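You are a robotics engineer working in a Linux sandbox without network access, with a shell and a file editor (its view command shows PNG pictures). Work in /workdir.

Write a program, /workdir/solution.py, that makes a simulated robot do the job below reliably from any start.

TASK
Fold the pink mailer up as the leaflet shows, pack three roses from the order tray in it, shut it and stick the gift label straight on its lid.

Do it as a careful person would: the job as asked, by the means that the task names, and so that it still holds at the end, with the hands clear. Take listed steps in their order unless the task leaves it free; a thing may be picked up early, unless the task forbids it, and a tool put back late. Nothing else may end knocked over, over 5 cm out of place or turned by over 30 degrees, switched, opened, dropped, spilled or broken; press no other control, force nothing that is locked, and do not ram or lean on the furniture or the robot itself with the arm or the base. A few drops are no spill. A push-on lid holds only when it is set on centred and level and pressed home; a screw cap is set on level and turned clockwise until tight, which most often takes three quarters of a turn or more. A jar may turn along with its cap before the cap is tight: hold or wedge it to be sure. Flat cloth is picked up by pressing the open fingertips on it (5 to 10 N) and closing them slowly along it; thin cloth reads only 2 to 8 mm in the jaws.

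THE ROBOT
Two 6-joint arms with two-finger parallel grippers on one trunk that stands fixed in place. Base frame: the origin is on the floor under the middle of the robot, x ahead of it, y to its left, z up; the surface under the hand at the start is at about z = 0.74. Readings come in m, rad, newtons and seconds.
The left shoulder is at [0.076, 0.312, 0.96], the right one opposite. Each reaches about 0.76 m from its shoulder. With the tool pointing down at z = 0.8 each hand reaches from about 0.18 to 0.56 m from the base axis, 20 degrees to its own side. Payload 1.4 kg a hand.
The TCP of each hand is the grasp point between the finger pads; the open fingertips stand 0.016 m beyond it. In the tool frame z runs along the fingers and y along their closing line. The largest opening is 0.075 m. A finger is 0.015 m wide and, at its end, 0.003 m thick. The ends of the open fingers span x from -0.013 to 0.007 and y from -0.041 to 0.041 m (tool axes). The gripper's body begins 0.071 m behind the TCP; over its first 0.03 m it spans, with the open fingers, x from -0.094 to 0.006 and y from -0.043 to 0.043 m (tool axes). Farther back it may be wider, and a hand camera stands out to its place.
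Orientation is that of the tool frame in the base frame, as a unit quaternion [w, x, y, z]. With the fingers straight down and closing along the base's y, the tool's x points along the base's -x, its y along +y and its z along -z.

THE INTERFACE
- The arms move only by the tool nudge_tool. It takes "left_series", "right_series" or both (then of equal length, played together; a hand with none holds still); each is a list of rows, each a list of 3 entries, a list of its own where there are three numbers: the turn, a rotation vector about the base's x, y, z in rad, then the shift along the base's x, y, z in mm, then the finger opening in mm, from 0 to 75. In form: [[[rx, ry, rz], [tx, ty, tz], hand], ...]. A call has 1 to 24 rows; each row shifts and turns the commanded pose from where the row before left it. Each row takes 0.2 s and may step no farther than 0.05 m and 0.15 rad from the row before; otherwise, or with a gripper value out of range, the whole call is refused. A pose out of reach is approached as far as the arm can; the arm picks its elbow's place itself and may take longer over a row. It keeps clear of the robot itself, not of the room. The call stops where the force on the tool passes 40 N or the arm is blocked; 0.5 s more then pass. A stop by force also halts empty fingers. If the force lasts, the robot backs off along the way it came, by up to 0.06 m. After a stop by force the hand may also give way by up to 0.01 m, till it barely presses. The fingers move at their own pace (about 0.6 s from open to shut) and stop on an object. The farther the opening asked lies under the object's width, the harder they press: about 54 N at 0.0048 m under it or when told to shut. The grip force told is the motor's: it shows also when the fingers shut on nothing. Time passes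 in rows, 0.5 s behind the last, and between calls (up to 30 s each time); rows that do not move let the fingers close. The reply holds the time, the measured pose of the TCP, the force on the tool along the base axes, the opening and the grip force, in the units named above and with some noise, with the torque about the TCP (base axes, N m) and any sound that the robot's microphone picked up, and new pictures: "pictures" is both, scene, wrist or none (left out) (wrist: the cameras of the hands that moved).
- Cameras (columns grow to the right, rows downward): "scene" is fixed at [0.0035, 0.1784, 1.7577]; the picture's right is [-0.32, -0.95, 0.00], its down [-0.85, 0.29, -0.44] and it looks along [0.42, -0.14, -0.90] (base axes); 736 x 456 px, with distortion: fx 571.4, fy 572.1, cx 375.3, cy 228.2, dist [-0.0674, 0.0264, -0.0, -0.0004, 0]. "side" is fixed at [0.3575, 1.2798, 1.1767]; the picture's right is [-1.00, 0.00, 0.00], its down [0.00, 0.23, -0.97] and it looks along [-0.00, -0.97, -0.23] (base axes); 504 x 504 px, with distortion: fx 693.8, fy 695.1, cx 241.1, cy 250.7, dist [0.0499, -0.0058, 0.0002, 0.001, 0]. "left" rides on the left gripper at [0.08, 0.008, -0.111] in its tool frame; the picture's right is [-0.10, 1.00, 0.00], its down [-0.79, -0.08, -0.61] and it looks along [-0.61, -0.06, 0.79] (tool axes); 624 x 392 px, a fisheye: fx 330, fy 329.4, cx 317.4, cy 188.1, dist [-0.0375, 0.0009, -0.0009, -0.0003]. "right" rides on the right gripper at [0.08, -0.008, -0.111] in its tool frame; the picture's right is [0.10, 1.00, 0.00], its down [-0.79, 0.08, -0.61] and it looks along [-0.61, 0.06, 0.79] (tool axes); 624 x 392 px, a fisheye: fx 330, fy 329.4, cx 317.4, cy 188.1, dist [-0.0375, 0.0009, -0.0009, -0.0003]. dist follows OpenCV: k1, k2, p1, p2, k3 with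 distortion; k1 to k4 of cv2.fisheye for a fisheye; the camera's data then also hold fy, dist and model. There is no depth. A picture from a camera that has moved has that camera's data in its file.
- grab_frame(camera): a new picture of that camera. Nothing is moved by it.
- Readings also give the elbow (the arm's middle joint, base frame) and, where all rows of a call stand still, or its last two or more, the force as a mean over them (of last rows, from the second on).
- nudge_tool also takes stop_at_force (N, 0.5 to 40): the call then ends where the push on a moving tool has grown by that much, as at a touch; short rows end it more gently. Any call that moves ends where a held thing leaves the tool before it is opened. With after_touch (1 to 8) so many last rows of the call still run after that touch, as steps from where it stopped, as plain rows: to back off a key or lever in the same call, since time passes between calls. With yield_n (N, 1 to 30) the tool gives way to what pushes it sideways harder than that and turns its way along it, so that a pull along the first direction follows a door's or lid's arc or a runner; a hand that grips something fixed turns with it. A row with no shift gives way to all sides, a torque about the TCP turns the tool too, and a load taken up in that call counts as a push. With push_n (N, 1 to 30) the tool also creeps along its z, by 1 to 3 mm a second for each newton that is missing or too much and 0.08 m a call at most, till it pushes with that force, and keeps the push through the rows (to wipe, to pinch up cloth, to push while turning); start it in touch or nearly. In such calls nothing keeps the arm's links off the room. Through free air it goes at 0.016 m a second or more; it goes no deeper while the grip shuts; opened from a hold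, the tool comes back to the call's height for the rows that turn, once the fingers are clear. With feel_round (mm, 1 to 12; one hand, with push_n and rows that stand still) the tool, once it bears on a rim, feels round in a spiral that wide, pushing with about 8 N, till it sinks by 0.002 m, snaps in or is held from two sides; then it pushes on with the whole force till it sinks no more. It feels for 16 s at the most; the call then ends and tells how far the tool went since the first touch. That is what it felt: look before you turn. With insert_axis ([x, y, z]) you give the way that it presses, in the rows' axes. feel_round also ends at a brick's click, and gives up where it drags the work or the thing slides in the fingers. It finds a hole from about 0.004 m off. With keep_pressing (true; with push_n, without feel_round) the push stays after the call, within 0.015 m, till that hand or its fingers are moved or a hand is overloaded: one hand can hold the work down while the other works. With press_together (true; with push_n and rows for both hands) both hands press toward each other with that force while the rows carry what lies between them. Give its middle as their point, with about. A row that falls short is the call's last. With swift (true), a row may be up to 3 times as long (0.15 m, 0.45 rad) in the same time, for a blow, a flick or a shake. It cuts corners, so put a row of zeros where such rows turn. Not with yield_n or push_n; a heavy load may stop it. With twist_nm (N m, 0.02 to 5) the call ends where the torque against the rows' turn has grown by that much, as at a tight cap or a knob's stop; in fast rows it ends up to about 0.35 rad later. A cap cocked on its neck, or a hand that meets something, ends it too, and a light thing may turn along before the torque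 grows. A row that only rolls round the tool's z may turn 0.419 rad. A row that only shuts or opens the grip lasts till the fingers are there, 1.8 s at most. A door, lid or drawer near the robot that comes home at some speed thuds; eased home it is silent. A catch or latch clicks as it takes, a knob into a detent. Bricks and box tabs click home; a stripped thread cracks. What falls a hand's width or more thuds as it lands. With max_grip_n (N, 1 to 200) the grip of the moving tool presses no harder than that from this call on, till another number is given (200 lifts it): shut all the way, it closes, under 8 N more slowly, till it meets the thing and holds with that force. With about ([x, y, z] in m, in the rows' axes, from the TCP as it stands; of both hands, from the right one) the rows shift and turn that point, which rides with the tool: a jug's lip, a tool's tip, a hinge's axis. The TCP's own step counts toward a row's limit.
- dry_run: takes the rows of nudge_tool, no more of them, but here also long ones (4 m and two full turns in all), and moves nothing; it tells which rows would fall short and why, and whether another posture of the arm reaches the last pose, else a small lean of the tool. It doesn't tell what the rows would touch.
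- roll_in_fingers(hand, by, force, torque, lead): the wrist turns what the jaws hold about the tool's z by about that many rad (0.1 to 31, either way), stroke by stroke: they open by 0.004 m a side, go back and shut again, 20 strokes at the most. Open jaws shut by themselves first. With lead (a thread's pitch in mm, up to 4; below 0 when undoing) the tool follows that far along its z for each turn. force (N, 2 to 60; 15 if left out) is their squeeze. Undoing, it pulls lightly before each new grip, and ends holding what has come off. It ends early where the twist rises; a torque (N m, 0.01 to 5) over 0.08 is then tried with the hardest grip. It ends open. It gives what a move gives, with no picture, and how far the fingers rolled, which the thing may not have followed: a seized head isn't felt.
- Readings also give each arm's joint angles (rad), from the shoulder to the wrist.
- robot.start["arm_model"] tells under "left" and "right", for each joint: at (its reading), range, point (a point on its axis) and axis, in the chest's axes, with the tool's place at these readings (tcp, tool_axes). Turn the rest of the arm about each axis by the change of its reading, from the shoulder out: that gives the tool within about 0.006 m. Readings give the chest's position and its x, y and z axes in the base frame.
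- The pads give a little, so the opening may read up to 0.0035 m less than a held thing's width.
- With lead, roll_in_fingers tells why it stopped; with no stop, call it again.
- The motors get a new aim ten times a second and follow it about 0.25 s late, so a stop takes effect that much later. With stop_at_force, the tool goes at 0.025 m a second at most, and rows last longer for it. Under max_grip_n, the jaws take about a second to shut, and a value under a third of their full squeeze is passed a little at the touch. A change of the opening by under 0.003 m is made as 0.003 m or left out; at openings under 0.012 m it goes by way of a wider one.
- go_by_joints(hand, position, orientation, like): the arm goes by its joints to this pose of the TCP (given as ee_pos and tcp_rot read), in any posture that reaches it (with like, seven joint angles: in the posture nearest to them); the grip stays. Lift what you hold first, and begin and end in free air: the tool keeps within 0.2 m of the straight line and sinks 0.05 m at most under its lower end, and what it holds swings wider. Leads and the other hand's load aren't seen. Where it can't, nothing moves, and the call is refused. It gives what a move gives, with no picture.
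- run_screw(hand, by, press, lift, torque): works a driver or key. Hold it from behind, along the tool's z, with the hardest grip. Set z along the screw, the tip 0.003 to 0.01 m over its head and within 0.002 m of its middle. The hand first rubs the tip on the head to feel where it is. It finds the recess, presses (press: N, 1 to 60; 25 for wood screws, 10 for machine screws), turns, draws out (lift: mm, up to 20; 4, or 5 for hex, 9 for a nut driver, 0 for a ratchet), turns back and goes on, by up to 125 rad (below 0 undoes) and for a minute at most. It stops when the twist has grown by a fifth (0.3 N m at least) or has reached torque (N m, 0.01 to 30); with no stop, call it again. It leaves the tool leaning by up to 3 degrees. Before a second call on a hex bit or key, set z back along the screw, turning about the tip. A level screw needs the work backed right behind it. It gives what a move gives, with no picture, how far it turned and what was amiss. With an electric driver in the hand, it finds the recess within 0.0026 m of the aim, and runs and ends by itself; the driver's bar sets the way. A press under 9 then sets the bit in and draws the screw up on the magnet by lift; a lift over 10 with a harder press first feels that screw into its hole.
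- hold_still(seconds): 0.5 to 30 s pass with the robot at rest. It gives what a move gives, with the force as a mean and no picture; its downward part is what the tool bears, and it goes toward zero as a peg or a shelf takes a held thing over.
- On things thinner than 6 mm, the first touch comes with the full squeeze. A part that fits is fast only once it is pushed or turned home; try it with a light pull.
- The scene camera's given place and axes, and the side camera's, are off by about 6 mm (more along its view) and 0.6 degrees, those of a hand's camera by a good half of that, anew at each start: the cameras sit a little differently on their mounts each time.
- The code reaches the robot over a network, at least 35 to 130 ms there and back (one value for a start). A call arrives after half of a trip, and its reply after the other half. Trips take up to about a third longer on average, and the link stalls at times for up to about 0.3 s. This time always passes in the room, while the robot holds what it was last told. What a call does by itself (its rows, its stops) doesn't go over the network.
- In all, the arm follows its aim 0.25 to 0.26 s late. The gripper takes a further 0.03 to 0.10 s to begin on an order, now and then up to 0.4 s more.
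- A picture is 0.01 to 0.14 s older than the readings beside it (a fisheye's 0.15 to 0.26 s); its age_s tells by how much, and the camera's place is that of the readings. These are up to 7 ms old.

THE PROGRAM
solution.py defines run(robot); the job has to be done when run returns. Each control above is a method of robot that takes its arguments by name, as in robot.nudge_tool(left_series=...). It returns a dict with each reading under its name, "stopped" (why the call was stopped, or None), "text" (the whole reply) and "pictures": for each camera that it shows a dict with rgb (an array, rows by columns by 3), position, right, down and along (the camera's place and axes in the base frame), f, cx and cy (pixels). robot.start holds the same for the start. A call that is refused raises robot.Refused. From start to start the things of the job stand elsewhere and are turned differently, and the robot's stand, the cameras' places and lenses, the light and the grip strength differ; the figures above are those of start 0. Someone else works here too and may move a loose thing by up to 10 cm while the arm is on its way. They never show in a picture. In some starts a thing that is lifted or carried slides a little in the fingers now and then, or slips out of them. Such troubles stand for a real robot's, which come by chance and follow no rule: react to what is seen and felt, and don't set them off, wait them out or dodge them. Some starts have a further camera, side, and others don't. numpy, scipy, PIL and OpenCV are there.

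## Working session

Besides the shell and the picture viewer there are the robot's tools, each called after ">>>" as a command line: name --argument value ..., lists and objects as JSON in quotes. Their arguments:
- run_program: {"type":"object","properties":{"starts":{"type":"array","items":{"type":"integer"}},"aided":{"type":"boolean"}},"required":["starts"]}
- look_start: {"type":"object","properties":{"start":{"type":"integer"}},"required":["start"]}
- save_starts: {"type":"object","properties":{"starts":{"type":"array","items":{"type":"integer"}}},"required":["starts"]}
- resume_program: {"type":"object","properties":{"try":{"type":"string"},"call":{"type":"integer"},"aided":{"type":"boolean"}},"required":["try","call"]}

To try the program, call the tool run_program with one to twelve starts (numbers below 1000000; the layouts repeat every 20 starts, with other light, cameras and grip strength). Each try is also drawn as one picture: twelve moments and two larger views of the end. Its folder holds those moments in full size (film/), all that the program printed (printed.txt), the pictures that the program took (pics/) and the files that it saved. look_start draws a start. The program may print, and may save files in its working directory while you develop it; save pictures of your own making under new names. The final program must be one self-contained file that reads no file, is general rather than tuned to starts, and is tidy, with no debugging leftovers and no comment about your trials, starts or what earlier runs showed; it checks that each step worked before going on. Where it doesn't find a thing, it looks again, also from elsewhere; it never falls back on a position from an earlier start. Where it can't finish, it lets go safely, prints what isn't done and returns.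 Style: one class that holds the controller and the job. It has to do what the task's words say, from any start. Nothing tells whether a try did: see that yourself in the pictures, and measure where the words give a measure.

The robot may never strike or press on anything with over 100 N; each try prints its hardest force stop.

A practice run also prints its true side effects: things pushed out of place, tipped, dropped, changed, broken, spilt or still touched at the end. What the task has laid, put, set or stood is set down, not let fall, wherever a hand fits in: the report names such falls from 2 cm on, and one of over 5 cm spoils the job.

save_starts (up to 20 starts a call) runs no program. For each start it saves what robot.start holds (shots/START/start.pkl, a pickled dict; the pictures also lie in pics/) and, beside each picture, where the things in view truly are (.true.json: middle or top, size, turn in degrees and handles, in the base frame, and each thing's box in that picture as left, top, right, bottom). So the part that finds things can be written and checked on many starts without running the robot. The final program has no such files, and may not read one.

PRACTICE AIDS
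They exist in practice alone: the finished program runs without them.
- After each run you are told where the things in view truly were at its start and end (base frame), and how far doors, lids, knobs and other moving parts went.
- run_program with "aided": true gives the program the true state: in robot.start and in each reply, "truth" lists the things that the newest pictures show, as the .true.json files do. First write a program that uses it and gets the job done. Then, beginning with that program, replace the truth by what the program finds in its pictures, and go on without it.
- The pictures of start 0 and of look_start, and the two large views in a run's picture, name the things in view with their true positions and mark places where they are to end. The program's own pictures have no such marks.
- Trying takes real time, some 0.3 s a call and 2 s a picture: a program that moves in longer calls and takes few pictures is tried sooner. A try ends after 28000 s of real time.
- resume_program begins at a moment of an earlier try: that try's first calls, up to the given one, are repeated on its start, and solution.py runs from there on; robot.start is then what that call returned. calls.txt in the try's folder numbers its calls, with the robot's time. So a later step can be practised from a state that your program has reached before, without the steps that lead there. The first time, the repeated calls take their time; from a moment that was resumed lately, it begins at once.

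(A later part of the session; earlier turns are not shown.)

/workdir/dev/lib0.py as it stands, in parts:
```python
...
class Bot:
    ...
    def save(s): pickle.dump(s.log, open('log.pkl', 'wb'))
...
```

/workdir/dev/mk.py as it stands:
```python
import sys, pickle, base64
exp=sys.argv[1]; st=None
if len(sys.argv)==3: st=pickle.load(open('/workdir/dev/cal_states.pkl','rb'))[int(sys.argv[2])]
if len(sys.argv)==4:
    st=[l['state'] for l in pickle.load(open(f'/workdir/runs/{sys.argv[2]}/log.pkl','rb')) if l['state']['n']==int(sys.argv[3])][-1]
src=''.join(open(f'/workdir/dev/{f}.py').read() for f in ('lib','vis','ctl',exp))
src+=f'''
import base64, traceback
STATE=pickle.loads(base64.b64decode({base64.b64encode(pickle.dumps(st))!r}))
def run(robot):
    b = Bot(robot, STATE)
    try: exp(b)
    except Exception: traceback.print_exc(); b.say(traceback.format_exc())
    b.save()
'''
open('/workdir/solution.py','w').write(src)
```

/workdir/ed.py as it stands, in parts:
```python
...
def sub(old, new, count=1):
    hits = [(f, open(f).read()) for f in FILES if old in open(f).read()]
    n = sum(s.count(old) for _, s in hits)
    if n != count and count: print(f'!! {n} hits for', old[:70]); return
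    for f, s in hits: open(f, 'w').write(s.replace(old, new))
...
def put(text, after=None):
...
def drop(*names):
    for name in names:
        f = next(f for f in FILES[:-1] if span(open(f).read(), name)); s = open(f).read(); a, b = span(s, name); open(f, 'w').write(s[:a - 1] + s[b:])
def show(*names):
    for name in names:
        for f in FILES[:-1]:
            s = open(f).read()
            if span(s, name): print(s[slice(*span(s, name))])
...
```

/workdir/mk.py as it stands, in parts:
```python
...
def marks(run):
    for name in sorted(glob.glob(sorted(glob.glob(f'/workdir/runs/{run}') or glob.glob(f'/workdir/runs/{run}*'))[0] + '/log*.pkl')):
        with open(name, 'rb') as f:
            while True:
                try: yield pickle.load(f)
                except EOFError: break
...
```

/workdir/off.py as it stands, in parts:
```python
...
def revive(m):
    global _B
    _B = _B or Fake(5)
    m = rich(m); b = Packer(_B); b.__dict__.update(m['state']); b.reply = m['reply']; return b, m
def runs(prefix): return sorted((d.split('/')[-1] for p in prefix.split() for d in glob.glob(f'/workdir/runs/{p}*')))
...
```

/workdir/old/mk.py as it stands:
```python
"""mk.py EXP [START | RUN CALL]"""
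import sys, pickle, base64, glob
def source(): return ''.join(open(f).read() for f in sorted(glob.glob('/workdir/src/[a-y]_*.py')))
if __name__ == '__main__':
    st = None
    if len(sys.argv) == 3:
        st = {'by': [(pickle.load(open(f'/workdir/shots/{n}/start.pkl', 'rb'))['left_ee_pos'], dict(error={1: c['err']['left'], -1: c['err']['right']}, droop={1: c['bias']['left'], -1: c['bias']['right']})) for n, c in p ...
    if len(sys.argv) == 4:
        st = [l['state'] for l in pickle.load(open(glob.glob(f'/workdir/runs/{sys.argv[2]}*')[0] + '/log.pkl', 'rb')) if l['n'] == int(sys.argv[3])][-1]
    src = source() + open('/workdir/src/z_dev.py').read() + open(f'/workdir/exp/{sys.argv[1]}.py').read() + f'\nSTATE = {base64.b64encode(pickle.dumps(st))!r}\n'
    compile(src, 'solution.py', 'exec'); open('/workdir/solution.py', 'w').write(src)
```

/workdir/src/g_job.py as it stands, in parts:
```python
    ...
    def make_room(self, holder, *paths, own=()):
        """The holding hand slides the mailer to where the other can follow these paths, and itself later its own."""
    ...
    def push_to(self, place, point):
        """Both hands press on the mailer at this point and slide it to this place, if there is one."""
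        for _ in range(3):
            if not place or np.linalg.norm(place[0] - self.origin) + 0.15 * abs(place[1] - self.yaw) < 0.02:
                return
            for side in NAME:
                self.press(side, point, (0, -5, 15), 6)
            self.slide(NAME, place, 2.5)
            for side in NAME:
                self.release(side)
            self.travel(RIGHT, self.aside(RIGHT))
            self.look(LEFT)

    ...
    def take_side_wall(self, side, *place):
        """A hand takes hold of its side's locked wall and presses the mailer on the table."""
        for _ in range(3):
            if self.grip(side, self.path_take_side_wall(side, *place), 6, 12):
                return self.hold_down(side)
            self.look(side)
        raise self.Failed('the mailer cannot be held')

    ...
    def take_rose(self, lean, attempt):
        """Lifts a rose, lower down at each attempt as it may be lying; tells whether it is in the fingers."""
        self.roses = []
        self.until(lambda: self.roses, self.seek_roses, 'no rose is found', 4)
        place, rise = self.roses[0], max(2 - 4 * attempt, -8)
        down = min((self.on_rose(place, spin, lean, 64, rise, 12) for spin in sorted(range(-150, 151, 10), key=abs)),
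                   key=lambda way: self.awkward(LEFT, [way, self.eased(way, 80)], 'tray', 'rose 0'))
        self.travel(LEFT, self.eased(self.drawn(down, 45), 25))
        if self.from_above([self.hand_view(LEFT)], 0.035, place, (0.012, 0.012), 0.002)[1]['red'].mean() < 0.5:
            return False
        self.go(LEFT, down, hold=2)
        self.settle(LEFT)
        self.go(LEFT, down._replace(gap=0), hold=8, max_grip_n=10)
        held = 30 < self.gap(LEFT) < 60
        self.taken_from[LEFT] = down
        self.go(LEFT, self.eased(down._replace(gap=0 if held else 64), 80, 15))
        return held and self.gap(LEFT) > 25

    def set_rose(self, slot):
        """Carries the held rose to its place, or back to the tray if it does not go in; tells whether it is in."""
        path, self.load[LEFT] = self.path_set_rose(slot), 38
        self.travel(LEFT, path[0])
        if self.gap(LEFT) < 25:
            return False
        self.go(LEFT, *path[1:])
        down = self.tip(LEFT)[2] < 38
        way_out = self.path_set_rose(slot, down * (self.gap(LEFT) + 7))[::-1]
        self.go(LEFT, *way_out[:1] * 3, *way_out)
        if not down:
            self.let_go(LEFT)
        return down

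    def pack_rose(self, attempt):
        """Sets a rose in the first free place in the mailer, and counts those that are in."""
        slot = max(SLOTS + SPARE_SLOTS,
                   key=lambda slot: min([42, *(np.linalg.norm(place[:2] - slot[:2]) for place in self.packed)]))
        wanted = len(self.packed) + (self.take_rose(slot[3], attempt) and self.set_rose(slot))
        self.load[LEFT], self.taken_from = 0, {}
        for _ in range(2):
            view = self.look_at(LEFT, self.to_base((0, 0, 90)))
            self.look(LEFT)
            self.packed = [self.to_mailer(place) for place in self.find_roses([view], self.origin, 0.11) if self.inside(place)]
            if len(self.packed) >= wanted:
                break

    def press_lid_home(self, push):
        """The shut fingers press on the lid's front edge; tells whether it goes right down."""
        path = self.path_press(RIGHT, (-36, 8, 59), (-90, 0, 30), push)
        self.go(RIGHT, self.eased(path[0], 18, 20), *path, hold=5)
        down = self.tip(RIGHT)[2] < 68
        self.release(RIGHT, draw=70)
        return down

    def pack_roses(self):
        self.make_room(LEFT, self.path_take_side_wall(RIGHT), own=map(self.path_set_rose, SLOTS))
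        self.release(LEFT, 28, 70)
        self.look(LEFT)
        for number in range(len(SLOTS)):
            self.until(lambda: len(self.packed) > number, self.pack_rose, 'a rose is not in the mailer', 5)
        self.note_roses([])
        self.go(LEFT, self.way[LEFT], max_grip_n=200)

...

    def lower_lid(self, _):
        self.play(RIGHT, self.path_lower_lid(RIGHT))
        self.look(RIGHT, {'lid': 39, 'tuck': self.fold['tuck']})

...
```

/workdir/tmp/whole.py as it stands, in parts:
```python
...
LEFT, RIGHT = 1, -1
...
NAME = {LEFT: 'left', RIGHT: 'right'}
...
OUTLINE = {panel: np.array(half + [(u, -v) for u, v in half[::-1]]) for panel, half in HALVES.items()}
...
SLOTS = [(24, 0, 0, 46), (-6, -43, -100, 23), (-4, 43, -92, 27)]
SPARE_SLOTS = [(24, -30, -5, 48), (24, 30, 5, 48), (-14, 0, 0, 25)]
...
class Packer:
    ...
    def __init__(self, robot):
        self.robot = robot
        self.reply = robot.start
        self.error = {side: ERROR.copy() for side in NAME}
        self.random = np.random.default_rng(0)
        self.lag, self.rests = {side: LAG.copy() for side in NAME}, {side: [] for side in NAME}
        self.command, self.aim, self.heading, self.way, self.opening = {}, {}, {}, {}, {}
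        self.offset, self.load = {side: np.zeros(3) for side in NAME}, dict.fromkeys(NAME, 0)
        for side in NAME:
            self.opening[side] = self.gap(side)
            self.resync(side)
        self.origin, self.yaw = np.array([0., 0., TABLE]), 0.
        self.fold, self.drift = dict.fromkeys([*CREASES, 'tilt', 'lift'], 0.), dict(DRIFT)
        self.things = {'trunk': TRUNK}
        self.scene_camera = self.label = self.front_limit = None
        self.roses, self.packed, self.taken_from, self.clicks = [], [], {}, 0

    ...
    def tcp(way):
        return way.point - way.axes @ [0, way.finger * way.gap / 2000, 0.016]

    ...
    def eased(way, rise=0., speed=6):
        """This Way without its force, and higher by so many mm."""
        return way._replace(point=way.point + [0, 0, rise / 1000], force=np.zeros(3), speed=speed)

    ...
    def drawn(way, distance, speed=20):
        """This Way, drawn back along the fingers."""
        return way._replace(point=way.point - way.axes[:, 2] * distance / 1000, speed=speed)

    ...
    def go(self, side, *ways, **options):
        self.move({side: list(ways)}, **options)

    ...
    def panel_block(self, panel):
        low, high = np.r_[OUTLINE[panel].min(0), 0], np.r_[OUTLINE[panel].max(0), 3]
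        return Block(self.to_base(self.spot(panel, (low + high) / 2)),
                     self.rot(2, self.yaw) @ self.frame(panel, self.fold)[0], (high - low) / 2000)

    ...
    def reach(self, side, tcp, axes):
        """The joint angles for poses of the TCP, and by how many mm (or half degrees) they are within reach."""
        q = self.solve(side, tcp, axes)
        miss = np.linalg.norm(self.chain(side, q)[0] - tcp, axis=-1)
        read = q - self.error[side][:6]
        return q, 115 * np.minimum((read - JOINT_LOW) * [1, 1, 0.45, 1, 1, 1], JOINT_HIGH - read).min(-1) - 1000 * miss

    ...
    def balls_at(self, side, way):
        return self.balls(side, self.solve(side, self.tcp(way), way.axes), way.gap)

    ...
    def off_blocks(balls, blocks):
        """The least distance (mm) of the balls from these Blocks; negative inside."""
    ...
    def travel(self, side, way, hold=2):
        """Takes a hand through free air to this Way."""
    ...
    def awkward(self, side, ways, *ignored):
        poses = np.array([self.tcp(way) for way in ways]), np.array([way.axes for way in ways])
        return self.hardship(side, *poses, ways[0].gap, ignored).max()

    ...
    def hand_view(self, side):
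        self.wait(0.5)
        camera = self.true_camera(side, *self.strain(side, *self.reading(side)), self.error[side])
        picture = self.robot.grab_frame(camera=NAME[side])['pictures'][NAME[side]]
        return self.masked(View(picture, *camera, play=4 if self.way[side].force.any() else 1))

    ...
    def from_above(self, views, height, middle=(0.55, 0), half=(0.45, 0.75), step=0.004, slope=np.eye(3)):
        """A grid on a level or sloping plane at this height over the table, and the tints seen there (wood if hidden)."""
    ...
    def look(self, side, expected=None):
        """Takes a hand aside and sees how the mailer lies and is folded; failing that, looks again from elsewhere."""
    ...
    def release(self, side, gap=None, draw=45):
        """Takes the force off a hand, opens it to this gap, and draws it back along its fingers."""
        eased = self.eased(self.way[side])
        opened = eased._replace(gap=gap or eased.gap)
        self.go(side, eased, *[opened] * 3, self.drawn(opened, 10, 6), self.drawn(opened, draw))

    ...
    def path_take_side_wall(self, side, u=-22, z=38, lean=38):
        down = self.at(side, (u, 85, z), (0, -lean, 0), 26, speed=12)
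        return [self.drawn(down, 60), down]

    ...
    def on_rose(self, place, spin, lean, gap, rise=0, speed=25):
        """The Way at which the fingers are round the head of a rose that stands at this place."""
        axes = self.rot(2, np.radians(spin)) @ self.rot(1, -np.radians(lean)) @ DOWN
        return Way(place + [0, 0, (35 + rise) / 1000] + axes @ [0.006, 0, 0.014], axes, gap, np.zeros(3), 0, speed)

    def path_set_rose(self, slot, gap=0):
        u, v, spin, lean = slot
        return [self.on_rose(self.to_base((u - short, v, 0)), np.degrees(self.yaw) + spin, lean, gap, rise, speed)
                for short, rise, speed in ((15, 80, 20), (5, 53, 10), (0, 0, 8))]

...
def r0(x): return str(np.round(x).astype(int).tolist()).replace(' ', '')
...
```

```bash
cd /workdir; sed -n 355,404p runs/099_start103/calls.txt | cut -c1-140 | paste - - - - ; cat mk.py; ls exp | tr '\n' ' '; cat exp/y2.py; cat sm; cat lg; ls dev; cat runs/099_start103/pics/430_left.json | head -c 1200
```

```text
355 699.9 s hold_still	356 700.0 s grab_frame	357 701.0 s hold_still	358 701.1 s grab_frame
359 701.2 s grab_frame	360 705.3 s nudge_tool	361 709.1 s nudge_tool	362 710.2 s hold_still
363 710.3 s grab_frame	364 711.3 s hold_still	365 711.4 s grab_frame	366 711.5 s grab_frame
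367 717.1 s nudge_tool	368 717.1 s grab_frame	369 722.0 s nudge_tool	370 723.1 s hold_still
371 723.1 s grab_frame	372 729.0 s nudge_tool	373 730.2 s nudge_tool	374 731.2 s hold_still
375 731.3 s grab_frame	376 736.5 s nudge_tool	377 737.6 s hold_still	378 737.6 s grab_frame
379 740.8 s nudge_tool	380 741.9 s hold_still	381 742.0 s grab_frame	382 743.0 s hold_still
383 743.1 s grab_frame	384 743.2 s grab_frame	385 748.8 s nudge_tool	386 748.9 s grab_frame
387 754.5 s nudge_tool	388 755.5 s hold_still	389 755.6 s grab_frame	390 761.0 s nudge_tool
391 762.4 s nudge_tool	392 763.5 s hold_still	393 763.5 s grab_frame	394 766.1 s nudge_tool
395 769.9 s nudge_tool	396 772.1 s nudge_tool	397 778.1 s nudge_tool	398 778.9 s nudge_tool
399 779.7 s nudge_tool	400 780.5 s nudge_tool	401 781.3 s nudge_tool	402 782.1 s nudge_tool
403 782.9 s nudge_tool	404 783.7 s nudge_tool		
"""mk.py EXP [RUN:TAG-or-CALL ...]"""
import sys, pickle, base64, glob
def source(): return ''.join(open(f).read() for f in sorted(glob.glob('/workdir/src/[a-y]_*.py')))
def marks(run):
    for name in sorted(glob.glob(sorted(glob.glob(f'/workdir/runs/{run}') or glob.glob(f'/workdir/runs/{run}*'))[0] + '/log*.pkl')):
        with open(name, 'rb') as f:
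            while True:
                try: yield pickle.load(f)
                except EOFError: break
if __name__ == '__main__':
    st = []
    for a in sys.argv[2:]:
        run, key = a.split(':')
        l = [l for l in marks(run) if key in (str(l['n']), l['tag'])][-1]
        st.append((l['reply'], l['state'])); print(run, 'call', l['n'], l['tag'])
    src = source() + open('/workdir/src/z_dev.py').read() + open(f'/workdir/exp/{sys.argv[1]}.py').read() + f'\nSTATE = {base64.b64encode(pickle.dumps(st))!r}\n'
    compile(src, 'solution.py', 'exec'); open('/workdir/solution.py', 'w').write(src)
k1.py l1.py w1.py w2.py w3.py x1.py x10.py x11.py x12.py x13.py x14.py x15.py x16.py x17.py x18.py x19.py x2.py x20.py x21.py x22.py x23.py x24.py x25.py x26.py x27.py x28.py x3.py x4.py x5.py x6.py x7.py x8.py x9.py y1.py y2.py y3.py y4.py class Exp(Dev):
    def exp(s):
        s.watch = 1; s.work()
#!/usr/bin/env python3
import sys, glob, re, itertools
for d in sorted(x for p in sys.argv[1:] for x in glob.glob(f'/workdir/runs/{p}*')):
    L = open(d + '/log.txt').read().split('\n'); who = [l.split()[2] for l in L if ' LOOK ' in l]
    usual = dict(fold_ear=2, pack_rose=3, shut_mailer=2, raise_walls=1)
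    rep = [f'{k}x{n}' for k, g in itertools.groupby(who) if (n := len(list(g))) > usual.get(k, 1)]
    print(d.split('/')[-1], *rep, 'clicks', [l.split()[1] for l in L if 'click' in l], 'thuds', [l.split()[1] for l in L if 'thud' in l], 'hard places', [l.split()[-1] for l in L if l.startswith('place') and int(l.split(',')[-1][:-1]) > 150], *[l[:200] for l in L if l.startswith(('EXC', 'end', '   tight', 'Not'))])
#!/bin/bash
for r in $(ls /workdir/runs | tail -${1:-1}); do echo $r; cut -c1-330 /workdir/runs/$r/log.txt | tail -${T:-999}; done
cal_states.pkl
calib.py
ctl.py
e1.py
e2.py
e3.py
e4.py
e5.py
jerr.py
lib.py
lib0.py
mk.py
mont.py
vis.py
{"position": [0.392, 0.0239, 0.8441], "right": [-0.8396, 0.5406, 0.0522], "down": [0.1019, 0.0625, 0.9929], "along": [0.5335, 0.839, -0.1075], "f": 330.0, "cx": 317.4, "cy": 188.1, "fy": 329.4, "dist": [-0.0375, 0.0009, -0.0009, -0.0003], "model": "fisheye", "age_s": 0.233}
```

```bash
cd /workdir; cat > tmp/m3.py <<'E'
from PIL import Image, ImageDraw
M=[(103,n) for n in (403,405,421,423,493,496)]
out=Image.new('RGB',(1472,1368))
for i,(s,n) in enumerate(M):
    a=Image.open(f'runs/099_start{s}/pics/{n}_scene.png').convert('RGB').resize((736,456))
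    ImageDraw.Draw(a).text((5,5),f'{s} {n}',fill=(255,255,0))
    out.paste(a,((i%2)*736,(i//2)*456))
out.save('tmp/a.png')
E
python3 tmp/m3.py
```

```text
(no output)
```

View /workdir/tmp/a.png

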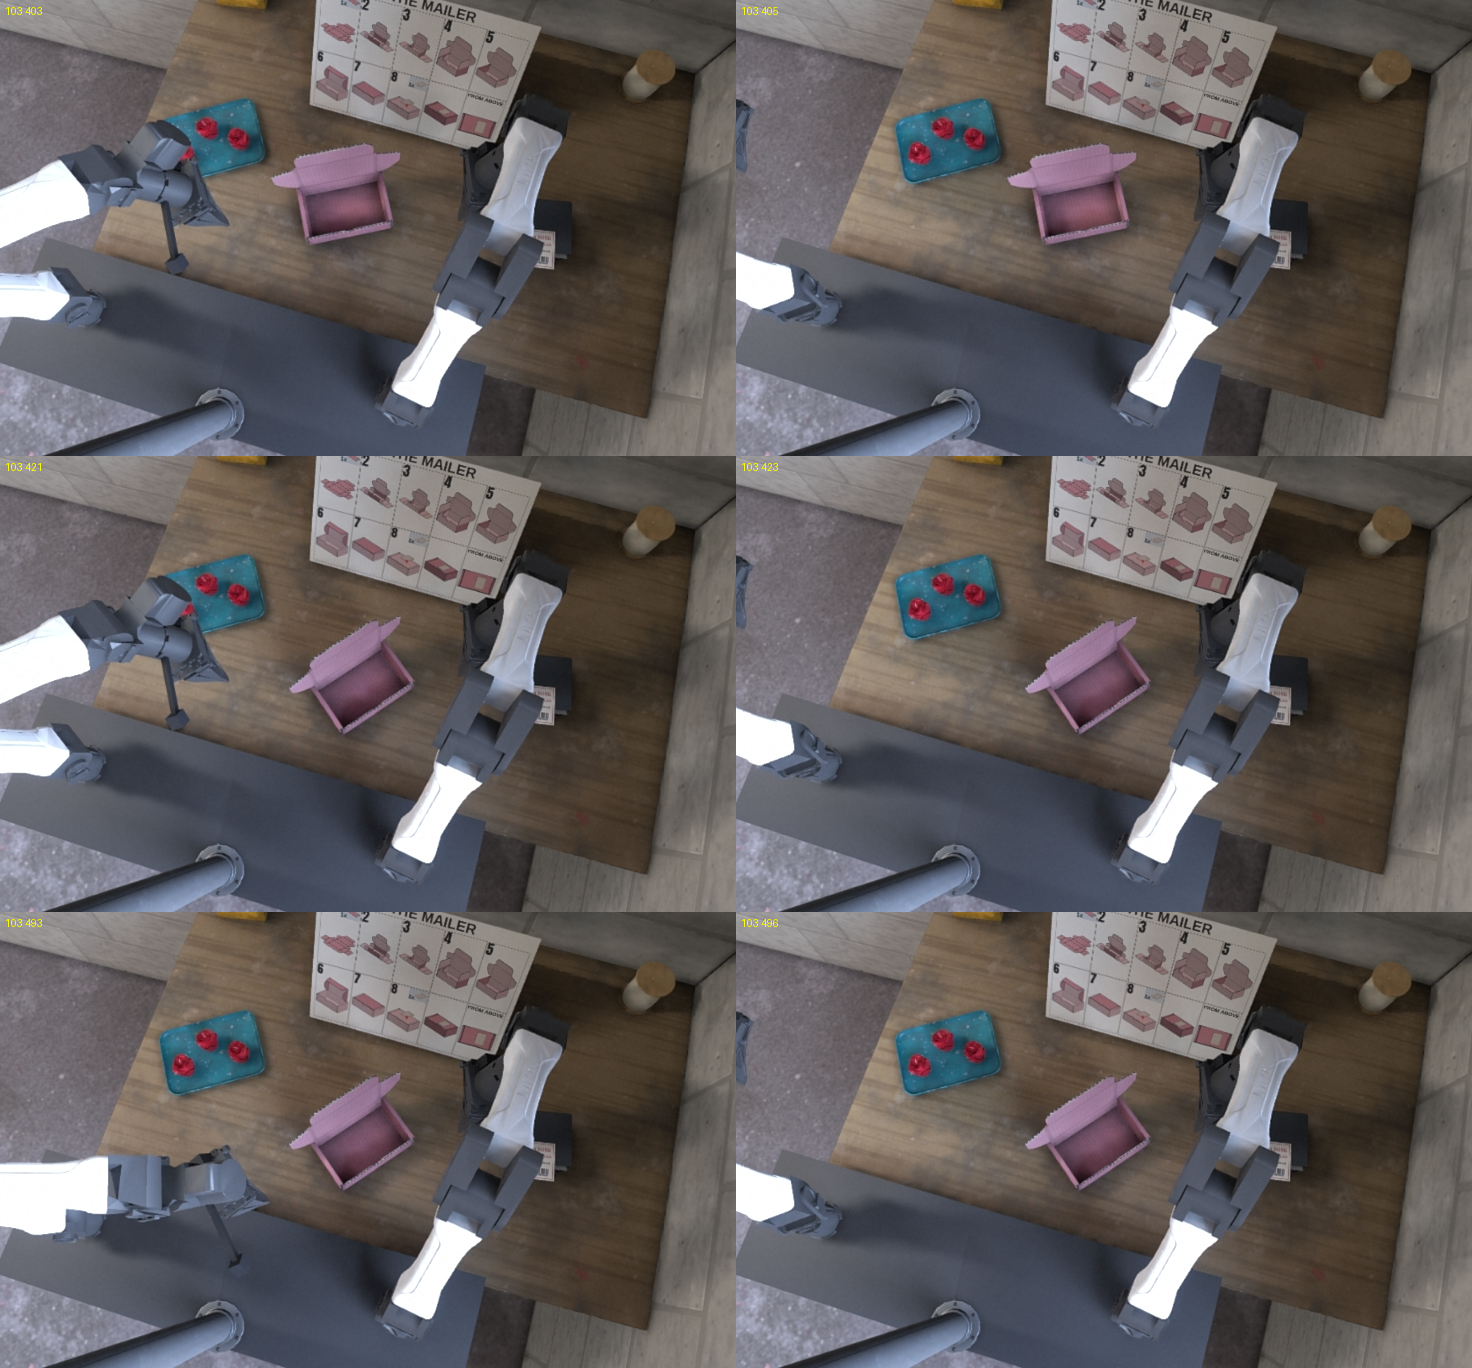

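```bash
cd /workdir; sed -n 1015,1087p solution.py; echo ....; sed -n 1252,1259p solution.py; echo ...; sed -n 1529,1545p solution.py; sed -n 779,786p solution.py; ls src; cat ed.py; cat dry.py; cat src/z_dev.py
```

```text
        return False

    def look(self, side, expected=None):
        """Takes a hand aside and sees how the mailer lies and is folded; failing that, looks again from elsewhere."""
        before, self.fold = self.fold, {**self.fold, **(expected or {})}
        self.travel(side, self.aside(side))
        loose = {part: angle for part, angle in self.fold.items() if part not in self.drift}
        self.fold = before
        views = [self.hand_view(side), self.hand_view(-side), self.scene_view()]
        if not self.fit_mailer(views, expected or {}, 0.08):
            views[2] = self.look_at(side, self.to_base((0, 0, 130)))
            self.park(side)
            if not self.fit_mailer([*views, self.scene_view()], {**loose, **(expected or {})}, 0.15):
                raise self.Failed('the mailer is not seen as it should be')

    def fix(self, angles):
        """Notes folds that cannot change any more."""
        self.fold.update(angles)
        self.drift.update(dict.fromkeys(angles, 0.01))

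    # ------------------------------------------------------------------ moves that many steps share

    def until(self, done, step, failure, tries=3):
        """Repeats a step till it has worked."""
        for attempt in range(tries):
            if done():
                return
            step(attempt)
        if not done():
            raise self.Failed(failure)

    def aside(self, side):
        """A hand's waiting place, clear of the mailer however it is folded, and with it in view."""
        return min((self.at(side, (-25 - nearer, 205, 180 - nearer / 4), (10, 0, 25)) for nearer in range(0, 81, 20)),
                   key=lambda way: self.awkward(side, [way]))

    def play(self, side, path, **options):
        self.travel(side, path[0])
        self.go(side, *path[1:], **options)

    def path_press(self, side, point, turn, push):
        down = self.at(side, point, turn, force=(0, 0, -push), speed=4)
        return [self.eased(down, 40, 30), self.eased(down, 8, 15), self.eased(down, 0, 4), down]

    def press(self, side, point, turn, push):
        path = self.path_press(side, point, turn, push)
        self.play(side, path[:2])
        self.settle(side)
        self.go(side, *path[2:])

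    def release(self, side, gap=None, draw=45):
        """Takes the force off a hand, opens it to this gap, and draws it back along its fingers."""
        eased = self.eased(self.way[side])
        opened = eased._replace(gap=gap or eased.gap)
        self.go(side, eased, *[opened] * 3, self.drawn(opened, 10, 6), self.drawn(opened, draw))

    def grip(self, side, path, least=1.2, most=5):
        """Follows the path with open fingers and shuts them; tells whether they hold card, and lets go if not."""
        self.play(side, path)
        if path[-1].gap:
            self.settle(side)
        self.go(side, path[-1]._replace(gap=0), hold=4)
        held = least < self.gap(side) < most
        if not held:
            self.release(side, path[0].gap)
        return held

    def hold_down(self, side, push=9):
        """A hand that holds a wall presses the mailer on the table just where it is, as hard as it can without leaning."""
        self.offset[side], here = np.zeros(3), self.way[side]._replace(point=self.to_base(self.tip(side)))
        self.go(side, min((here._replace(force=np.array([0., 0., -force])) for force in range(push, 1, -1)),
                          key=lambda way: np.linalg.norm(self.within_reach(side, way).axes - way.axes)))

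....
        return moved * [1, 1, 0]

    def path_take_side_wall(self, side, u=-22, z=38, lean=38):
        down = self.at(side, (u, 85, z), (0, -lean, 0), 26, speed=12)
        return [self.drawn(down, 60), down]

    # ------------------------------------------------------------------ the lid

...
        self.look(side)

    def take_side_wall(self, side, *place):
        """A hand takes hold of its side's locked wall and presses the mailer on the table."""
        for _ in range(3):
            if self.grip(side, self.path_take_side_wall(side, *place), 6, 12):
                return self.hold_down(side)
            self.look(side)
        raise self.Failed('the mailer cannot be held')

    def hand_over(self, side, *place):
        """This hand takes the mailer over from the other."""
        self.make_room(-side, self.path_take_side_wall(side, *place))
        self.take_side_wall(side, *place)
        self.release(-side, 28, 70)
        self.look(-side)

    def note_roses(self, places):
        self.roses = places
        self.things = {name: block for name, block in self.things.items() if not name.startswith('rose')}
        for number, place in enumerate(places):
            self.things[f'rose {number}'] = Block(place, np.eye(3), np.array([0.022, 0.022, 0.056]))

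    # ------------------------------------------------------------------ calibration on the flat blank

a_head.py
b_room.py
c_see.py
d_fit.py
f_fold.py
g_job.py
z_dev.py
"""from ed import *: sub(old, new) in whichever source holds it; put(text) replaces methods by name"""
import glob, re
FILES = sorted(glob.glob('/workdir/src/*.py'))
def sub(old, new, count=1):
    hits = [(f, open(f).read()) for f in FILES if old in open(f).read()]
    n = sum(s.count(old) for _, s in hits)
    if n != count and count: print(f'!! {n} hits for', old[:70]); return
    for f, s in hits: open(f, 'w').write(s.replace(old, new))
def span(s, name):
    m = re.search(r'^(    @\w+\n)?    def %s\(.*?\n(?=\n*(    [@d#]|\S|\Z))' % name, s, re.S | re.M)
    return m and m.span()
def put(text, after=None):
    for part in re.split(r'\n\n(?=    [@d])', text.strip('\n')):
        name = re.search(r'def (\w+)', part)[1]
        for key, add in ((name, 0), (after, 1)):
            f = next((f for f in FILES[:-1] if key and span(open(f).read(), key)), None)
            if f:
                s = open(f).read(); a, b = span(s, key)
                open(f, 'w').write((s[:b] + '\n' if add else s[:a]) + part + '\n' + s[b:]); break
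        else: print('!! no place for', name)
        after = name
def drop(*names):
    for name in names:
        f = next(f for f in FILES[:-1] if span(open(f).read(), name)); s = open(f).read(); a, b = span(s, name); open(f, 'w').write(s[:a - 1] + s[b:])
def show(*names):
    for name in names:
        for f in FILES[:-1]:
            s = open(f).read()
            if span(s, name): print(s[slice(*span(s, name))])
if __name__ == '__main__':
    import sys; show(*sys.argv[1:])
"""dry.py [START]: runs solution.py on a kinematic stand-in (start pictures only)"""
import sys, os, pickle, json, glob, runpy, numpy as np
n = int(sys.argv[1]) if len(sys.argv) > 1 else 12
G = runpy.run_path('/workdir/solution.py'); os.makedirs('/workdir/tmp/dry', exist_ok=True); os.chdir('/workdir/tmp/dry')
class Kin:
    class Refused(Exception): pass
    def __init__(s):
        s.start = pickle.load(open(f'/workdir/shots/{n}/start.pkl', 'rb'))
        j = json.load(open(glob.glob(f'/workdir/shots/{n}/pics/*scene.true.json')[0])); s.start['truth'] = j['things'] if isinstance(j, dict) else j
        s.p = G['Packer'](s); s.now = dict(s.start); s.cmd = dict(s.p.command)
    def grab_frame(s, camera): return dict(pictures=s.now['pictures'], text='', truth=s.now['truth'])
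    def hold_still(s, seconds): return dict(s.now)
    def nudge_tool(s, **kw):
        for h, name in G['NAME'].items():
            for r, t, g in kw.get(name + '_series', []):
                assert np.linalg.norm(r) <= .15 and np.linalg.norm(t) <= 50 and 0 <= g <= 75
                s.cmd[h] = s.cmd[h][0] + np.array(t) / 1000, s.p.matrix(r) @ s.cmd[h][1]
                q = s.p.solve(h, *s.cmd[h]); s.now[name + '_finger_gap'] = max(g, 2.5) / 1000; s.now[name + '_ee_pos'] = s.cmd[h][0]; s.now['t'] += .2
                s.now[name + '_joint angles'] = [-h * q[0], q[1], 0, q[2], q[3], h * q[4] + np.pi / 2, h * q[5]]
        s.now['text'] = 't: '; s.now['t'] += .6; return dict(s.now)
D = G['Dev']; D.fit_errors = lambda s, x: setattr(s, 'last_score', 0) or True; D.fit_mailer = lambda s, v, e, t: s.fold.update(e) or True
_s = D.survey; D.survey = lambda s, v: _s(s, v[:1]) or 1
_g = G['Packer'].grip; G['Packer'].grip = lambda s, *a, **k: _g(s, *a[:2], 0, 99)
_r = G['Packer'].lock_side_wall; G['Packer'].lock_side_wall = lambda s, *a: (_r(s, *a), setattr(s, 'clicks', 2))
G['Packer'].pack_rose = (lambda f: lambda s, a: (n := len(s.packed), f(s, a), setattr(s, 'packed', [np.array(x[:3]) for x in G['SLOTS'][:n + 1]])))(G['Packer'].pack_rose); G['Packer'].take_rose = (lambda f: lambda s, *l: f(s, *l) or 1)(G['Packer'].take_rose)
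G['Packer'].look_at = (lambda f: lambda s, *a: (f(s, *a), s.scene_view()._replace(hidden=np.zeros((456, 736), bool)))[1])(G['Packer'].look_at)
_m = iter([(np.array([3., 6, 0]), 5.), *[(np.zeros(3), 0.)] * 9]); D.label_miss = lambda s, *a: (G['Packer'].label_miss(s, *a), next(_m))[1]
G['run'](Kin()); print(open('log.txt').read()[-int(os.environ.get('T', 1500)):])

import pickle, base64, traceback, time
np.set_printoptions(precision=1, suppress=True, linewidth=200)
TN = {'front wall': ('wall', FRONT), 'back wall': ('wall', BACK), 'lid': 'lid', 'tuck flap': 'tuck'}
for _s, _n in NAME.items():
    TN.update({_n + ' front ear': ('ear', FRONT, _s), _n + ' back ear': ('ear', BACK, _s), _n + ' outer wall': ('outer', _s), _n + ' wall top': ('top', _s), _n + ' inner wall': ('inner', _s), _n + ' lid wing': ('wing', _s)})
SHORT = {v: ''.join(w[0] for w in k.split()) for k, v in TN.items()}; SHORT.update(tuck='tk', tilt='tilt', lift='lift', roll='roll')
def plain(x):
    if isinstance(x, (Way, Block, View)): return ['#' + type(x).__name__, *map(plain, x)]
    if isinstance(x, dict): return {k: plain(v) for k, v in x.items()}
    if isinstance(x, (list, tuple)): return type(x)(map(plain, x))
    if isinstance(x, np.ndarray) and x.ndim == 3 and x.dtype == np.uint8: return ['#png', cv2.imencode('.png', x)[1].tobytes()]
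    if isinstance(x, np.ndarray) and x.ndim == 2 and x.dtype == bool: return ['#mask', cv2.imencode('.png', np.uint8(x))[1].tobytes()]
    return x
def rich(x):
    if isinstance(x, list) and x and isinstance(x[0], str) and x[0][:1] == '#':
        if x[0] == '#png': return cv2.imdecode(np.frombuffer(x[1], np.uint8), 1)
        if x[0] == '#mask': return cv2.imdecode(np.frombuffer(x[1], np.uint8), 0) > 0
        return globals()[x[0][1:]](*map(rich, x[1:]))
    if isinstance(x, dict): return {k: rich(v) for k, v in x.items()}
    if isinstance(x, (list, tuple)): return type(x)(map(rich, x))
    return x
def r0(x): return str(np.round(x).astype(int).tolist()).replace(' ', '')
class Stop(BaseException): pass
class Spy:
    def __init__(s, robot, dev): s.__dict__.update(r=robot, d=dev)
    def __getattr__(s, name):
        f = getattr(s.r, name)
        if name in ('start', 'Refused'): return f
        def call(**kw):
            o = f(**kw); s.d.n += 1; s.d.note(o)
            if name not in ('dry_run', 'grab_frame'):
                extra = [l for l in o['text'].split('\n') if not l.startswith(('t:', 'left_', 'right_', 'chest', 'stops so far', 'left joints', 'right joints'))]
                if extra: s.d.say('   !!', s.d.n, str(extra)[:300])
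            return o
        return call
class Dev(Packer):
    def __init__(s, robot, state=None):
        s.txt = open('log.txt', 'w'); s.pk = open('log.pkl', 'wb'); s.n = 0; s.true = {}; s.shown = {}; s.T = {}; s.last_truth = []
        super().__init__(robot); s.robot = Spy(robot, s)
        if state: s.__dict__.update(state)
        s.note(robot.start)
    def say(s, *a): print(*a, file=s.txt, flush=True)
    def note(s, o):
        if not o.get('truth'): return
        s.last_truth = o['truth']; s.T.update({t['name']: t for t in o['truth']})
        roses = [t for t in o['truth'] if t['name'] == 'rose']
        if roses: s.T['roses'] = roses
        T = {t['name'][12:]: t for t in o['truth'] if t['name'].startswith('pink mailer')}
        s.true.update({TN[k]: t['now'] for k, t in T.items() if k in TN})
        m = T.get('')
        if m:
            y = np.radians(m['yaw'] + 90); U = np.array([np.cos(y), np.sin(y), 0])
            if abs(m['tilt']) < 2:
                def uz(n): p = (np.array(T[n]['pivot']) - m['centre']) * 1000; return complex(p @ U, p[2])
                for n in T:
                    if 'back wall' not in T and n in ('left back ear', 'right back ear', 'lid'): s.true['wall', BACK] = np.degrees(np.angle(uz(n) - 54))
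                    if 'front wall' not in T and n in ('left front ear', 'right front ear'): s.true['wall', FRONT] = np.degrees(np.angle(-np.conj(uz(n) + 54)))
                w = np.exp(1j * np.radians(s.true.get(('wall', BACK), 0)))
                for n in T:
                    if 'lid' not in T and n in ('left lid wing', 'right lid wing', 'tuck flap'): s.true['lid'] = np.degrees(np.angle((uz(n) - 54 - 57.3 * w) / w))
            c, sn = s.unit(m['tilt'])
            K = {'front wall': (54 - 108 * c, 0), 'back wall': (54, 0), 'left outer wall': (54 - 54 * c, 88.3), 'right outer wall': (54 - 54 * c, -88.3)}
            a = [(54 - 54 * c, 0)] + [v for k, v in K.items() if k in T]; b = [m['centre'][:2]] + [T[k]['pivot'][:2] for k in K if k in T]
            a = np.array(a) / 1000 @ [1, 1j]; b = np.array(b) @ [1, 1j]
            y = np.angle(np.sum((b - b.mean()) * np.conj(a - a.mean())) + 0.003 * np.exp(1j * y)); o = b.mean() - a.mean() * np.exp(1j * y)
            g = getattr(s, 'gauge', (0, 0)); o = o * np.exp(1j * g[1]) + g[0]; s.pose = np.array([o.real, o.imag, 0.74]), y + g[1]; s.true.update(tilt=m['tilt'], lift=round(1000 * (m['centre'][2] - .7415) - 54 * sn) * (m['tilt'] > 3))
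    def news(s):
        now = {SHORT[k]: round(v) for k, v in s.true.items()}
        L = s.T.get('gift label'); g = getattr(s, 'gauge', (0, 0))
        if L and s.true.get('lid', 0) > 80: p = L['centre'][:2] @ np.array([1, 1j]) * np.exp(1j * g[1]) + g[0]; now['label'] = r0([*s.to_mailer(np.array([p.real, p.imag, L['centre'][2]])), L['yaw'] + 90 + np.degrees(g[1] - s.pose[1]), L['tilt']])
        if hasattr(s, 'pose'): now['box'] = r0([*s.to_mailer(s.pose[0])[:2], np.degrees(s.pose[1] - s.yaw)])
        out = ' '.join(f'{k}={v}' for k, v in sorted(now.items()) if s.shown.get(k, 0) != v); s.shown = now
        return out
    def state(s): return {k: v for k, v in s.__dict__.items() if k not in ('robot', 'reply', 'pk', 'txt')}
    def mark(s, tag, **kw):
        pickle.dump(plain(dict(tag=tag, n=s.n, state=s.state(), reply={k: v for k, v in s.reply.items() if k != 'pictures'}, **kw)), s.pk); s.pk.flush()
        if s.pk.tell() > 25e6: s.pk = open(f'log{s.n:04}.pkl', 'wb')
    def move(s, paths, hold=0, **options):
        st = [f for f in traceback.extract_stack()[:-1] if f.name not in ('go', 'move')]
        tag = st[-1].name
        if getattr(s, 'watch', 0) and tag != 'travel' and s.last_truth: options.setdefault('pictures', 'wrist')
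        super().move(paths, hold, **options); t = s.news()
        for h, p in paths.items():
            tip = s.tip(h)
            if tag != 'travel' or getattr(s, 'loud', 0): s.say(f"{s.n} {tag} {NAME[h][0]} {r0(tip)} d={r0(tip - s.to_mailer(p[-1].point))} F={r0(np.array(s.reply[NAME[h] + '_contact_force']) @ s.rot(2, s.yaw))} g={s.gap(h):.1f} {t}"); t = ''
        if t: s.say(s.n, tag, t)
    def snap(s, cam='side'):
        if cam in s.robot.start['pictures'] or cam in getattr(s, 'cams', ()): s.robot.grab_frame(camera=cam)
    def fit_errors(s, sights):
        ok = super().fit_errors(sights); s.say('fit', ok, np.array(s.last_score), s.news())
        if not ok: s.mark('sights', sights=sights)
        elif hasattr(s, 'pose'): d = s.yaw - s.pose[1]; s.gauge = s.origin[:2] @ [1, 1j] - s.pose[0][:2] @ [1, 1j] * np.exp(1j * d), d; s.pose = s.origin, s.yaw
        return ok
    def survey(s, views):
        ok = super().survey(views); s.mark('survey', views=views[:1] if ok or len(views) == 1 else views); return ok
    def fit_mailer(s, views, changed, *a):
        who = traceback.extract_stack()[-3].name; s.mark('fit', views=views, changed=changed, who=who, own=True); t = s.news()
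        ok = super().fit_mailer(views, changed, *a); s.news()
        fresh = {TN[x['name'][12:]] for x in s.last_truth if x['name'][12:] in TN}
        e = [f'{SHORT[k]}={s.fold[k]:.0f}' for k in s.fold if k in changed or k in s.true and abs(s.fold[k] - s.true[k]) > 5]
        if hasattr(s, 'pose'): e.append(s.shown['box'])
        s.say(s.n, 'LOOK', who, t, '=>', 'ok' if ok else 'BAD', f'{s.misfit[0]:.2f}/{s.misfit[1]}', *e); s.mark(who); return ok
    def let_go(s, side):
        s.mark('let_go'); return super().let_go(side)
    def until(s, done, step, failure, tries=3):
        super().until(done, step, failure, tries)
        if 'flat mailer' in failure: s.mark('calibrate')
    def fold_mailer(s): s.stage(super().fold_mailer)
    def pack_roses(s): s.stage(super().pack_roses)
    def shut_mailer(s): s.stage(super().shut_mailer)
    def stick_label(s): s.stage(super().stick_label)
    def stage(s, f):
        try: f()
        except Exception as e: s.say('EXC', repr(e), [f'{f.name}:{f.lineno}' for f in traceback.extract_tb(e.__traceback__) if f.name not in ('until', '<lambda>')][1:]); raise
        s.mark(f.__name__); s.say('=====', f.__name__, s.n, s.reply['t'])
    def look_at(s, side, target):
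        v = super().look_at(side, target); s.mark('at', view=v, target=target, who=traceback.extract_stack()[-2].name); return v
    def find_roses(s, views, middle, half):
        r = super().find_roses(views, middle, half); g = getattr(s, 'gauge', (0, 0))
        T = [(t['centre'][:2] @ np.array([1, 1j]) * np.exp(1j * g[1]) + g[0], t['tilt']) for t in s.T.get('roses', [])]
        s.say(s.n, 'roses', [r0(s.to_mailer(p)[:2]) for p in r], 'true', [r0([*s.to_mailer(np.array([p.real, p.imag, 0]))[:2], t]) for p, t in T]); return r
    def label_miss(s, view, *a):
        r = super().label_miss(view, *a); s.say(s.n, 'label seen', r and (r[0] + LABEL_PLACE, r[1]), round(float(s.last_score), 2), s.news(), s.shown.get('label')); return r
    def tip_up(s, side):
        r = super().tip_up(side); s.say('   edge', r0(s.last_score)); return r
    def best_place(s, *a):
        p = super().best_place(*a); s.say('place', r0([*s.origin[:2] * 1000, np.degrees(s.yaw)]), p and r0([*p[0][:2] * 1000, np.degrees(p[1])]), r0(s.last_score)); return p
    def route(s, side, start, goal, gap):
        c = super().route(side, start, goal, gap); room = s.clearance(side, np.linspace(c[:-1], c[1:], 15, axis=1), gap).ravel()
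        if room.min() < min(8, room[0] - 2, room[-1] - 2): s.say('   tight route', NAME[side], r0([room[0], room.min(), room[-1], room.argmin()]))
        return c
def run(robot):
    st = rich(pickle.loads(base64.b64decode(STATE)))
    if st: st = min(st, key=lambda x: np.abs(np.r_[x[0]['left_joint angles'], x[0]['right_joint angles']] - np.r_[robot.start['left_joint angles'], robot.start['right_joint angles']]).sum())[1]
    b = Exp(robot, st)
    if not st: b.cams = list(robot.start['pictures'])
    try: b.exp()
    except Stop: b.say('stop')
    except Exception as e: b.say('EXC', repr(e), [f'{f.name}:{f.lineno}' for f in traceback.extract_tb(e.__traceback__)][2:])
    b.say('end t', b.reply['t'], 'cpu', round(time.process_time()))
```

```bash
cd /workdir; cp -r src old/src_v1; cat > tmp/e.py <<'E'
from ed import *
put('''
    def path_take_rose(self, place, lean, rise):
        """The easiest Ways to a rose and up again, clear of the other things and of the open lid."""
        def cost(path):
            room = min(self.off_blocks(self.balls_at(LEFT, way), panels) for way in path)
            return self.awkward(LEFT, path[1:], 'tray', 'rose 0') + max(30 - room, 0) ** 2
        panels = [self.panel_block(panel) for panel in OUTLINE]
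        grasps = [self.on_rose(place, spin, lean, 64, rise, 12) for spin in sorted(range(-150, 151, 10), key=abs)]
        return min(([self.eased(self.drawn(down, 45), 25), down, self.eased(down, 80, 15)] for down in grasps), key=cost)
''', after='on_rose')
sub('''        place, rise = self.roses[0], max(2 - 4 * attempt, -8)
        down = min((self.on_rose(place, spin, lean, 64, rise, 12) for spin in sorted(range(-150, 151, 10), key=abs)),
                   key=lambda way: self.awkward(LEFT, [way, self.eased(way, 80)], 'tray', 'rose 0'))
        self.travel(LEFT, self.eased(self.drawn(down, 45), 25))
        if self.from_above([self.hand_view(LEFT)], 0.035, place, (0.012''', '''        near, down, up = self.path_take_rose(self.roses[0], lean, max(2 - 4 * attempt, -8))
        self.travel(LEFT, near)
        if self.from_above([self.hand_view(LEFT)], 0.035, self.roses[0], (0.012''')
sub("self.go(LEFT, self.eased(down._replace(gap=0 if held else 64), 80, 15))", "self.go(LEFT, up._replace(gap=0) if held else up)")
put('''
    def place_for_roses(self, holder):
        """The hand that holds the mailer slides it to where the roses can be set in, and lets go."""
        paths = {LEFT: [self.path_set_rose(slot) for slot in SLOTS], RIGHT: [self.path_take_side_wall(RIGHT)]}
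        self.make_room(holder, *paths[-holder], own=paths[holder])
        self.release(holder, 28, 70)
        self.look(holder)
        self.packing_place = self.origin, self.yaw
''', after='set_rose')
sub('''        self.make_room(LEFT, self.path_take_side_wall(RIGHT), own=map(self.path_set_rose, SLOTS))
        self.release(LEFT, 28, 70)
        self.look(LEFT)
        for number''', '''        self.place_for_roses(LEFT)
        for number''')
sub('''        slot = max(SLOTS + SPARE_SLOTS,''', '''        if self.distance_to(self.packing_place) > 0.035:
            holder = min(NAME, key=lambda side: self.awkward(side, self.path_take_side_wall(side)))
            self.take_side_wall(holder)
            self.look(-holder)
            self.place_for_roses(holder)
        slot = max(SLOTS + SPARE_SLOTS,''')
put('''
    def distance_to(self, place):
        """How far (m) the mailer's rim is from where it would be at this origin and yaw."""
        return np.linalg.norm(place[0] - self.origin) + 0.15 * abs(place[1] - self.yaw)
''', after='make_room')
sub("if not place or np.linalg.norm(place[0] - self.origin) + 0.15 * abs(place[1] - self.yaw) < 0.02:", "if not place or self.distance_to(place) < 0.02:")
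sub("self.scene_camera = self.label = self.front_limit = None", "self.scene_camera = self.label = self.front_limit = self.packing_place = None")
import io,contextlib
b=io.StringIO()
with contextlib.redirect_stdout(b): show('press_lid_home')
drop('press_lid_home'); put(b.getvalue(), after='lower_lid')
E
PYTHONPATH=. python3 tmp/e.py; diff -r old/src_v1 src | grep -c '^[<>]'; cat off.py; cat py; cat fin.py
```

```text
60
"""offline helpers: from off import *"""
import sys, pickle, json, glob, io, time
sys.path.insert(0, '/workdir'); sys.path.append('/workdir/dev')
import mk
from mont import mont
from mk import marks
_src = mk.source() + open('/workdir/src/z_dev.py').read()
open('/workdir/tmp/whole.py', 'w').write(_src)
exec(compile(_src, '/workdir/tmp/whole.py', 'exec'), globals())
np.set_printoptions(precision=1, suppress=True, linewidth=200)
class Fake:
    class Refused(Exception): pass
    def __init__(s, n): s.start = pickle.load(open(f'/workdir/shots/{n}/start.pkl', 'rb'))
    def grab_frame(s, camera): return s.start
def bot(x=.35, y=0, yaw=0, n=5):
    b = Packer(Fake(n)); b.origin = np.array([x, y, .74]); b.yaw = np.radians(yaw); return b
def setfold(b, **kw):
    for k in b.fold:
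        n = k if isinstance(k, str) else k[0]
        if n == 'wall': n = 'front' if k[1] == FRONT else 'back'
        if n in kw: b.fold[k] = kw[n]
def truth(n):
    T = {}
    for f in glob.glob(f'/workdir/shots/{n}/pics/*.true.json'):
        j = json.load(open(f)); j = j['things'] if isinstance(j, dict) else j
        for t in j: T[(t['name'], *np.round(t['centre'], 2)) if t['name'] == 'rose' else t['name']] = t
    return T

_B = None
def revive(m):
    global _B
    _B = _B or Fake(5)
    m = rich(m); b = Packer(_B); b.__dict__.update(m['state']); b.reply = m['reply']; return b, m
def runs(prefix): return sorted((d.split('/')[-1] for p in prefix.split() for d in glob.glob(f'/workdir/runs/{p}*')))
def draw(b, v, things=True, mask=True):
    im = v.picture['rgb'][..., ::-1].copy()
    if mask and v.hidden is not None: cv2.drawContours(im, cv2.findContours(np.uint8(v.hidden), cv2.RETR_LIST, cv2.CHAIN_APPROX_NONE)[0], -1, (255, 255, 0), 1)
    for k, t in (b.things.items() if things else []):
        c = np.array([[-1, -1, -1], [-1, 1, -1], [-1, 1, -.06], [-1, -1, -.06]] if k == 'leaflet' else [[1, 1, 1], [1, -1, 1], [-1, -1, 1], [-1, 1, 1]])
        if k != 'trunk': cv2.polylines(im, [np.int32(b.project(v, t.middle + c * t.half @ t.axes.T))], True, (0, 255, 0), 1)
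    return im
def load(f): return revive(pickle.load(open(f, 'rb')))
def wire(b, v, im=None, col=(0, 255, 0)):
    im = v.picture['rgb'][..., ::-1].copy() if im is None else im
    for p, o in OUTLINE.items():
        pts = np.vstack([np.linspace(a, c, 5)[:-1] for a, c in zip(o, np.roll(o, -1, 0))])
        P = b.to_base(b.spot(p, np.c_[pts, np.full(len(pts), 1.5)]))
        cv2.polylines(im, [np.int32(np.clip(b.project(v, P), -3000, 3000) * 8)], True, col, 1, cv2.LINE_AA, 3)
    return im
def settrue(b): b.origin, b.yaw = b.pose; b.fold = {**b.fold, **b.true}
#!/bin/bash
cd /workdir; PYTHONPATH=$PYTHONPATH:/workdir python3 "$@"
"""fin.py: builds the final solution.py"""
import re, mk
s = mk.source()
s = re.sub(r'^ *self\.last_score = .*\n', '', s, flags=re.M)
s = s.replace('''            self.misfit = self.agreement(views, cards, state)[1], scatter
            if self.misfit[0] < limit:''', '''            if self.agreement(views, cards, state)[1] < limit:''')
assert 'misfit' not in s and 'last_score' not in s
s += '\n\ndef run(robot):\n    Packer(robot).work()\n'
compile(s, 'solution.py', 'exec'); open('/workdir/solution.py', 'w').write(s)
```

```bash
cd /workdir; cat > tmp/t1.py <<'E'
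from off import *
rng=np.random.default_rng(1)
def ev(b,path):
    P=[b.panel_block(p) for p in OUTLINE]
    lid=min(b.off_blocks(b.balls_at(LEFT,w),P) for w in path)
    oth=min(b.off_blocks(b.balls_at(LEFT,w),[t for n,t in b.things.items() if n not in('tray','rose 0')]) for w in path)
    sp=min(b.reach(LEFT,b.tcp(w),w.axes)[1] for w in path)
    return lid,oth,sp
def old(b,lean):
    down=min((b.on_rose(b.roses[0],spin,lean,64,2,12) for spin in sorted(range(-150,151,10),key=abs)),key=lambda way:b.awkward(LEFT,[way,b.eased(way,80)],'tray','rose 0'))
    return [b.eased(b.drawn(down,45),25),down,b.eased(down,80)]
for r in runs('095 09[0-4]'):
    try: M=[m for m in marks(r) if m['tag']=='at' and m.get('who')=='seek_roses']
    except Exception as e: continue
    out=[]
    for m in M[:3]:
        b,m=revive(m)
        if not b.roses: continue
        lean=SLOTS[min(len(b.packed),2)][3]
        o,n=ev(b,old(b,lean)),ev(b,b.path_take_rose(b.roses[0],lean,2))
        out.append(r0(o)+('' if o==n else '->'+r0(n)))
    if out: print(r,*out)
E
./py tmp/t1.py
```

```text
092_start60 [153,18,79] [56,24,61] [74,134,77]
092_start61 [212,22,50] [114,26,66] [145,34,47]
092_start63 [14,25,63]->[39,19,71] [154,26,68] [183,86,85]
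092_start64 [147,16,72] [60,45,69] [178,119,81]
092_start65 [144,19,77] [111,29,79] [89,20,84]
092_start66 [135,20,53] [168,23,86] [165,48,63]
092_start67 [77,17,78] [-5,47,63]->[13,50,64] [113,104,83]
092_start68 [39,17,75] [212,48,75] [94,99,88]
092_start69 [147,19,57] [127,23,79] [205,30,54]
092_start70 [155,15,24] [10,51,33]->[52,47,34] [128,228,45]
092_start76 [92,20,86] [72,26,78] [157,73,77]
092_start77 [192,16,41] [111,44,49] [114,41,49]
095_start62 [39,20,67] [23,20,63]->[51,20,70] [78,24,67]
095_start71 [143,20,51] [169,24,49] [179,147,71]
095_start72 [69,16,28] [207,33,18] [182,206,57]
095_start73 [153,20,80] [204,23,59] [138,134,79]
095_start74 [29,19,71] [80,26,69] [95,92,89]
095_start75 [11,3,44]->[144,-2,3] [52,25,78] [129,34,54]
095_start78 [169,18,83] [110,29,72] [97,88,88]
095_start79 [102,20,84] [82,28,65] [94,114,84]
095_start86 [133,20,55] [137,23,85] [155,50,66]
095_start87 [86,15,84] [1,48,64]->[18,50,16] [111,100,85]
095_start89 [143,20,57] [121,23,79] [130,29,83]
095_start97 [258,15,42] [163,47,49] [260,186,57]
```

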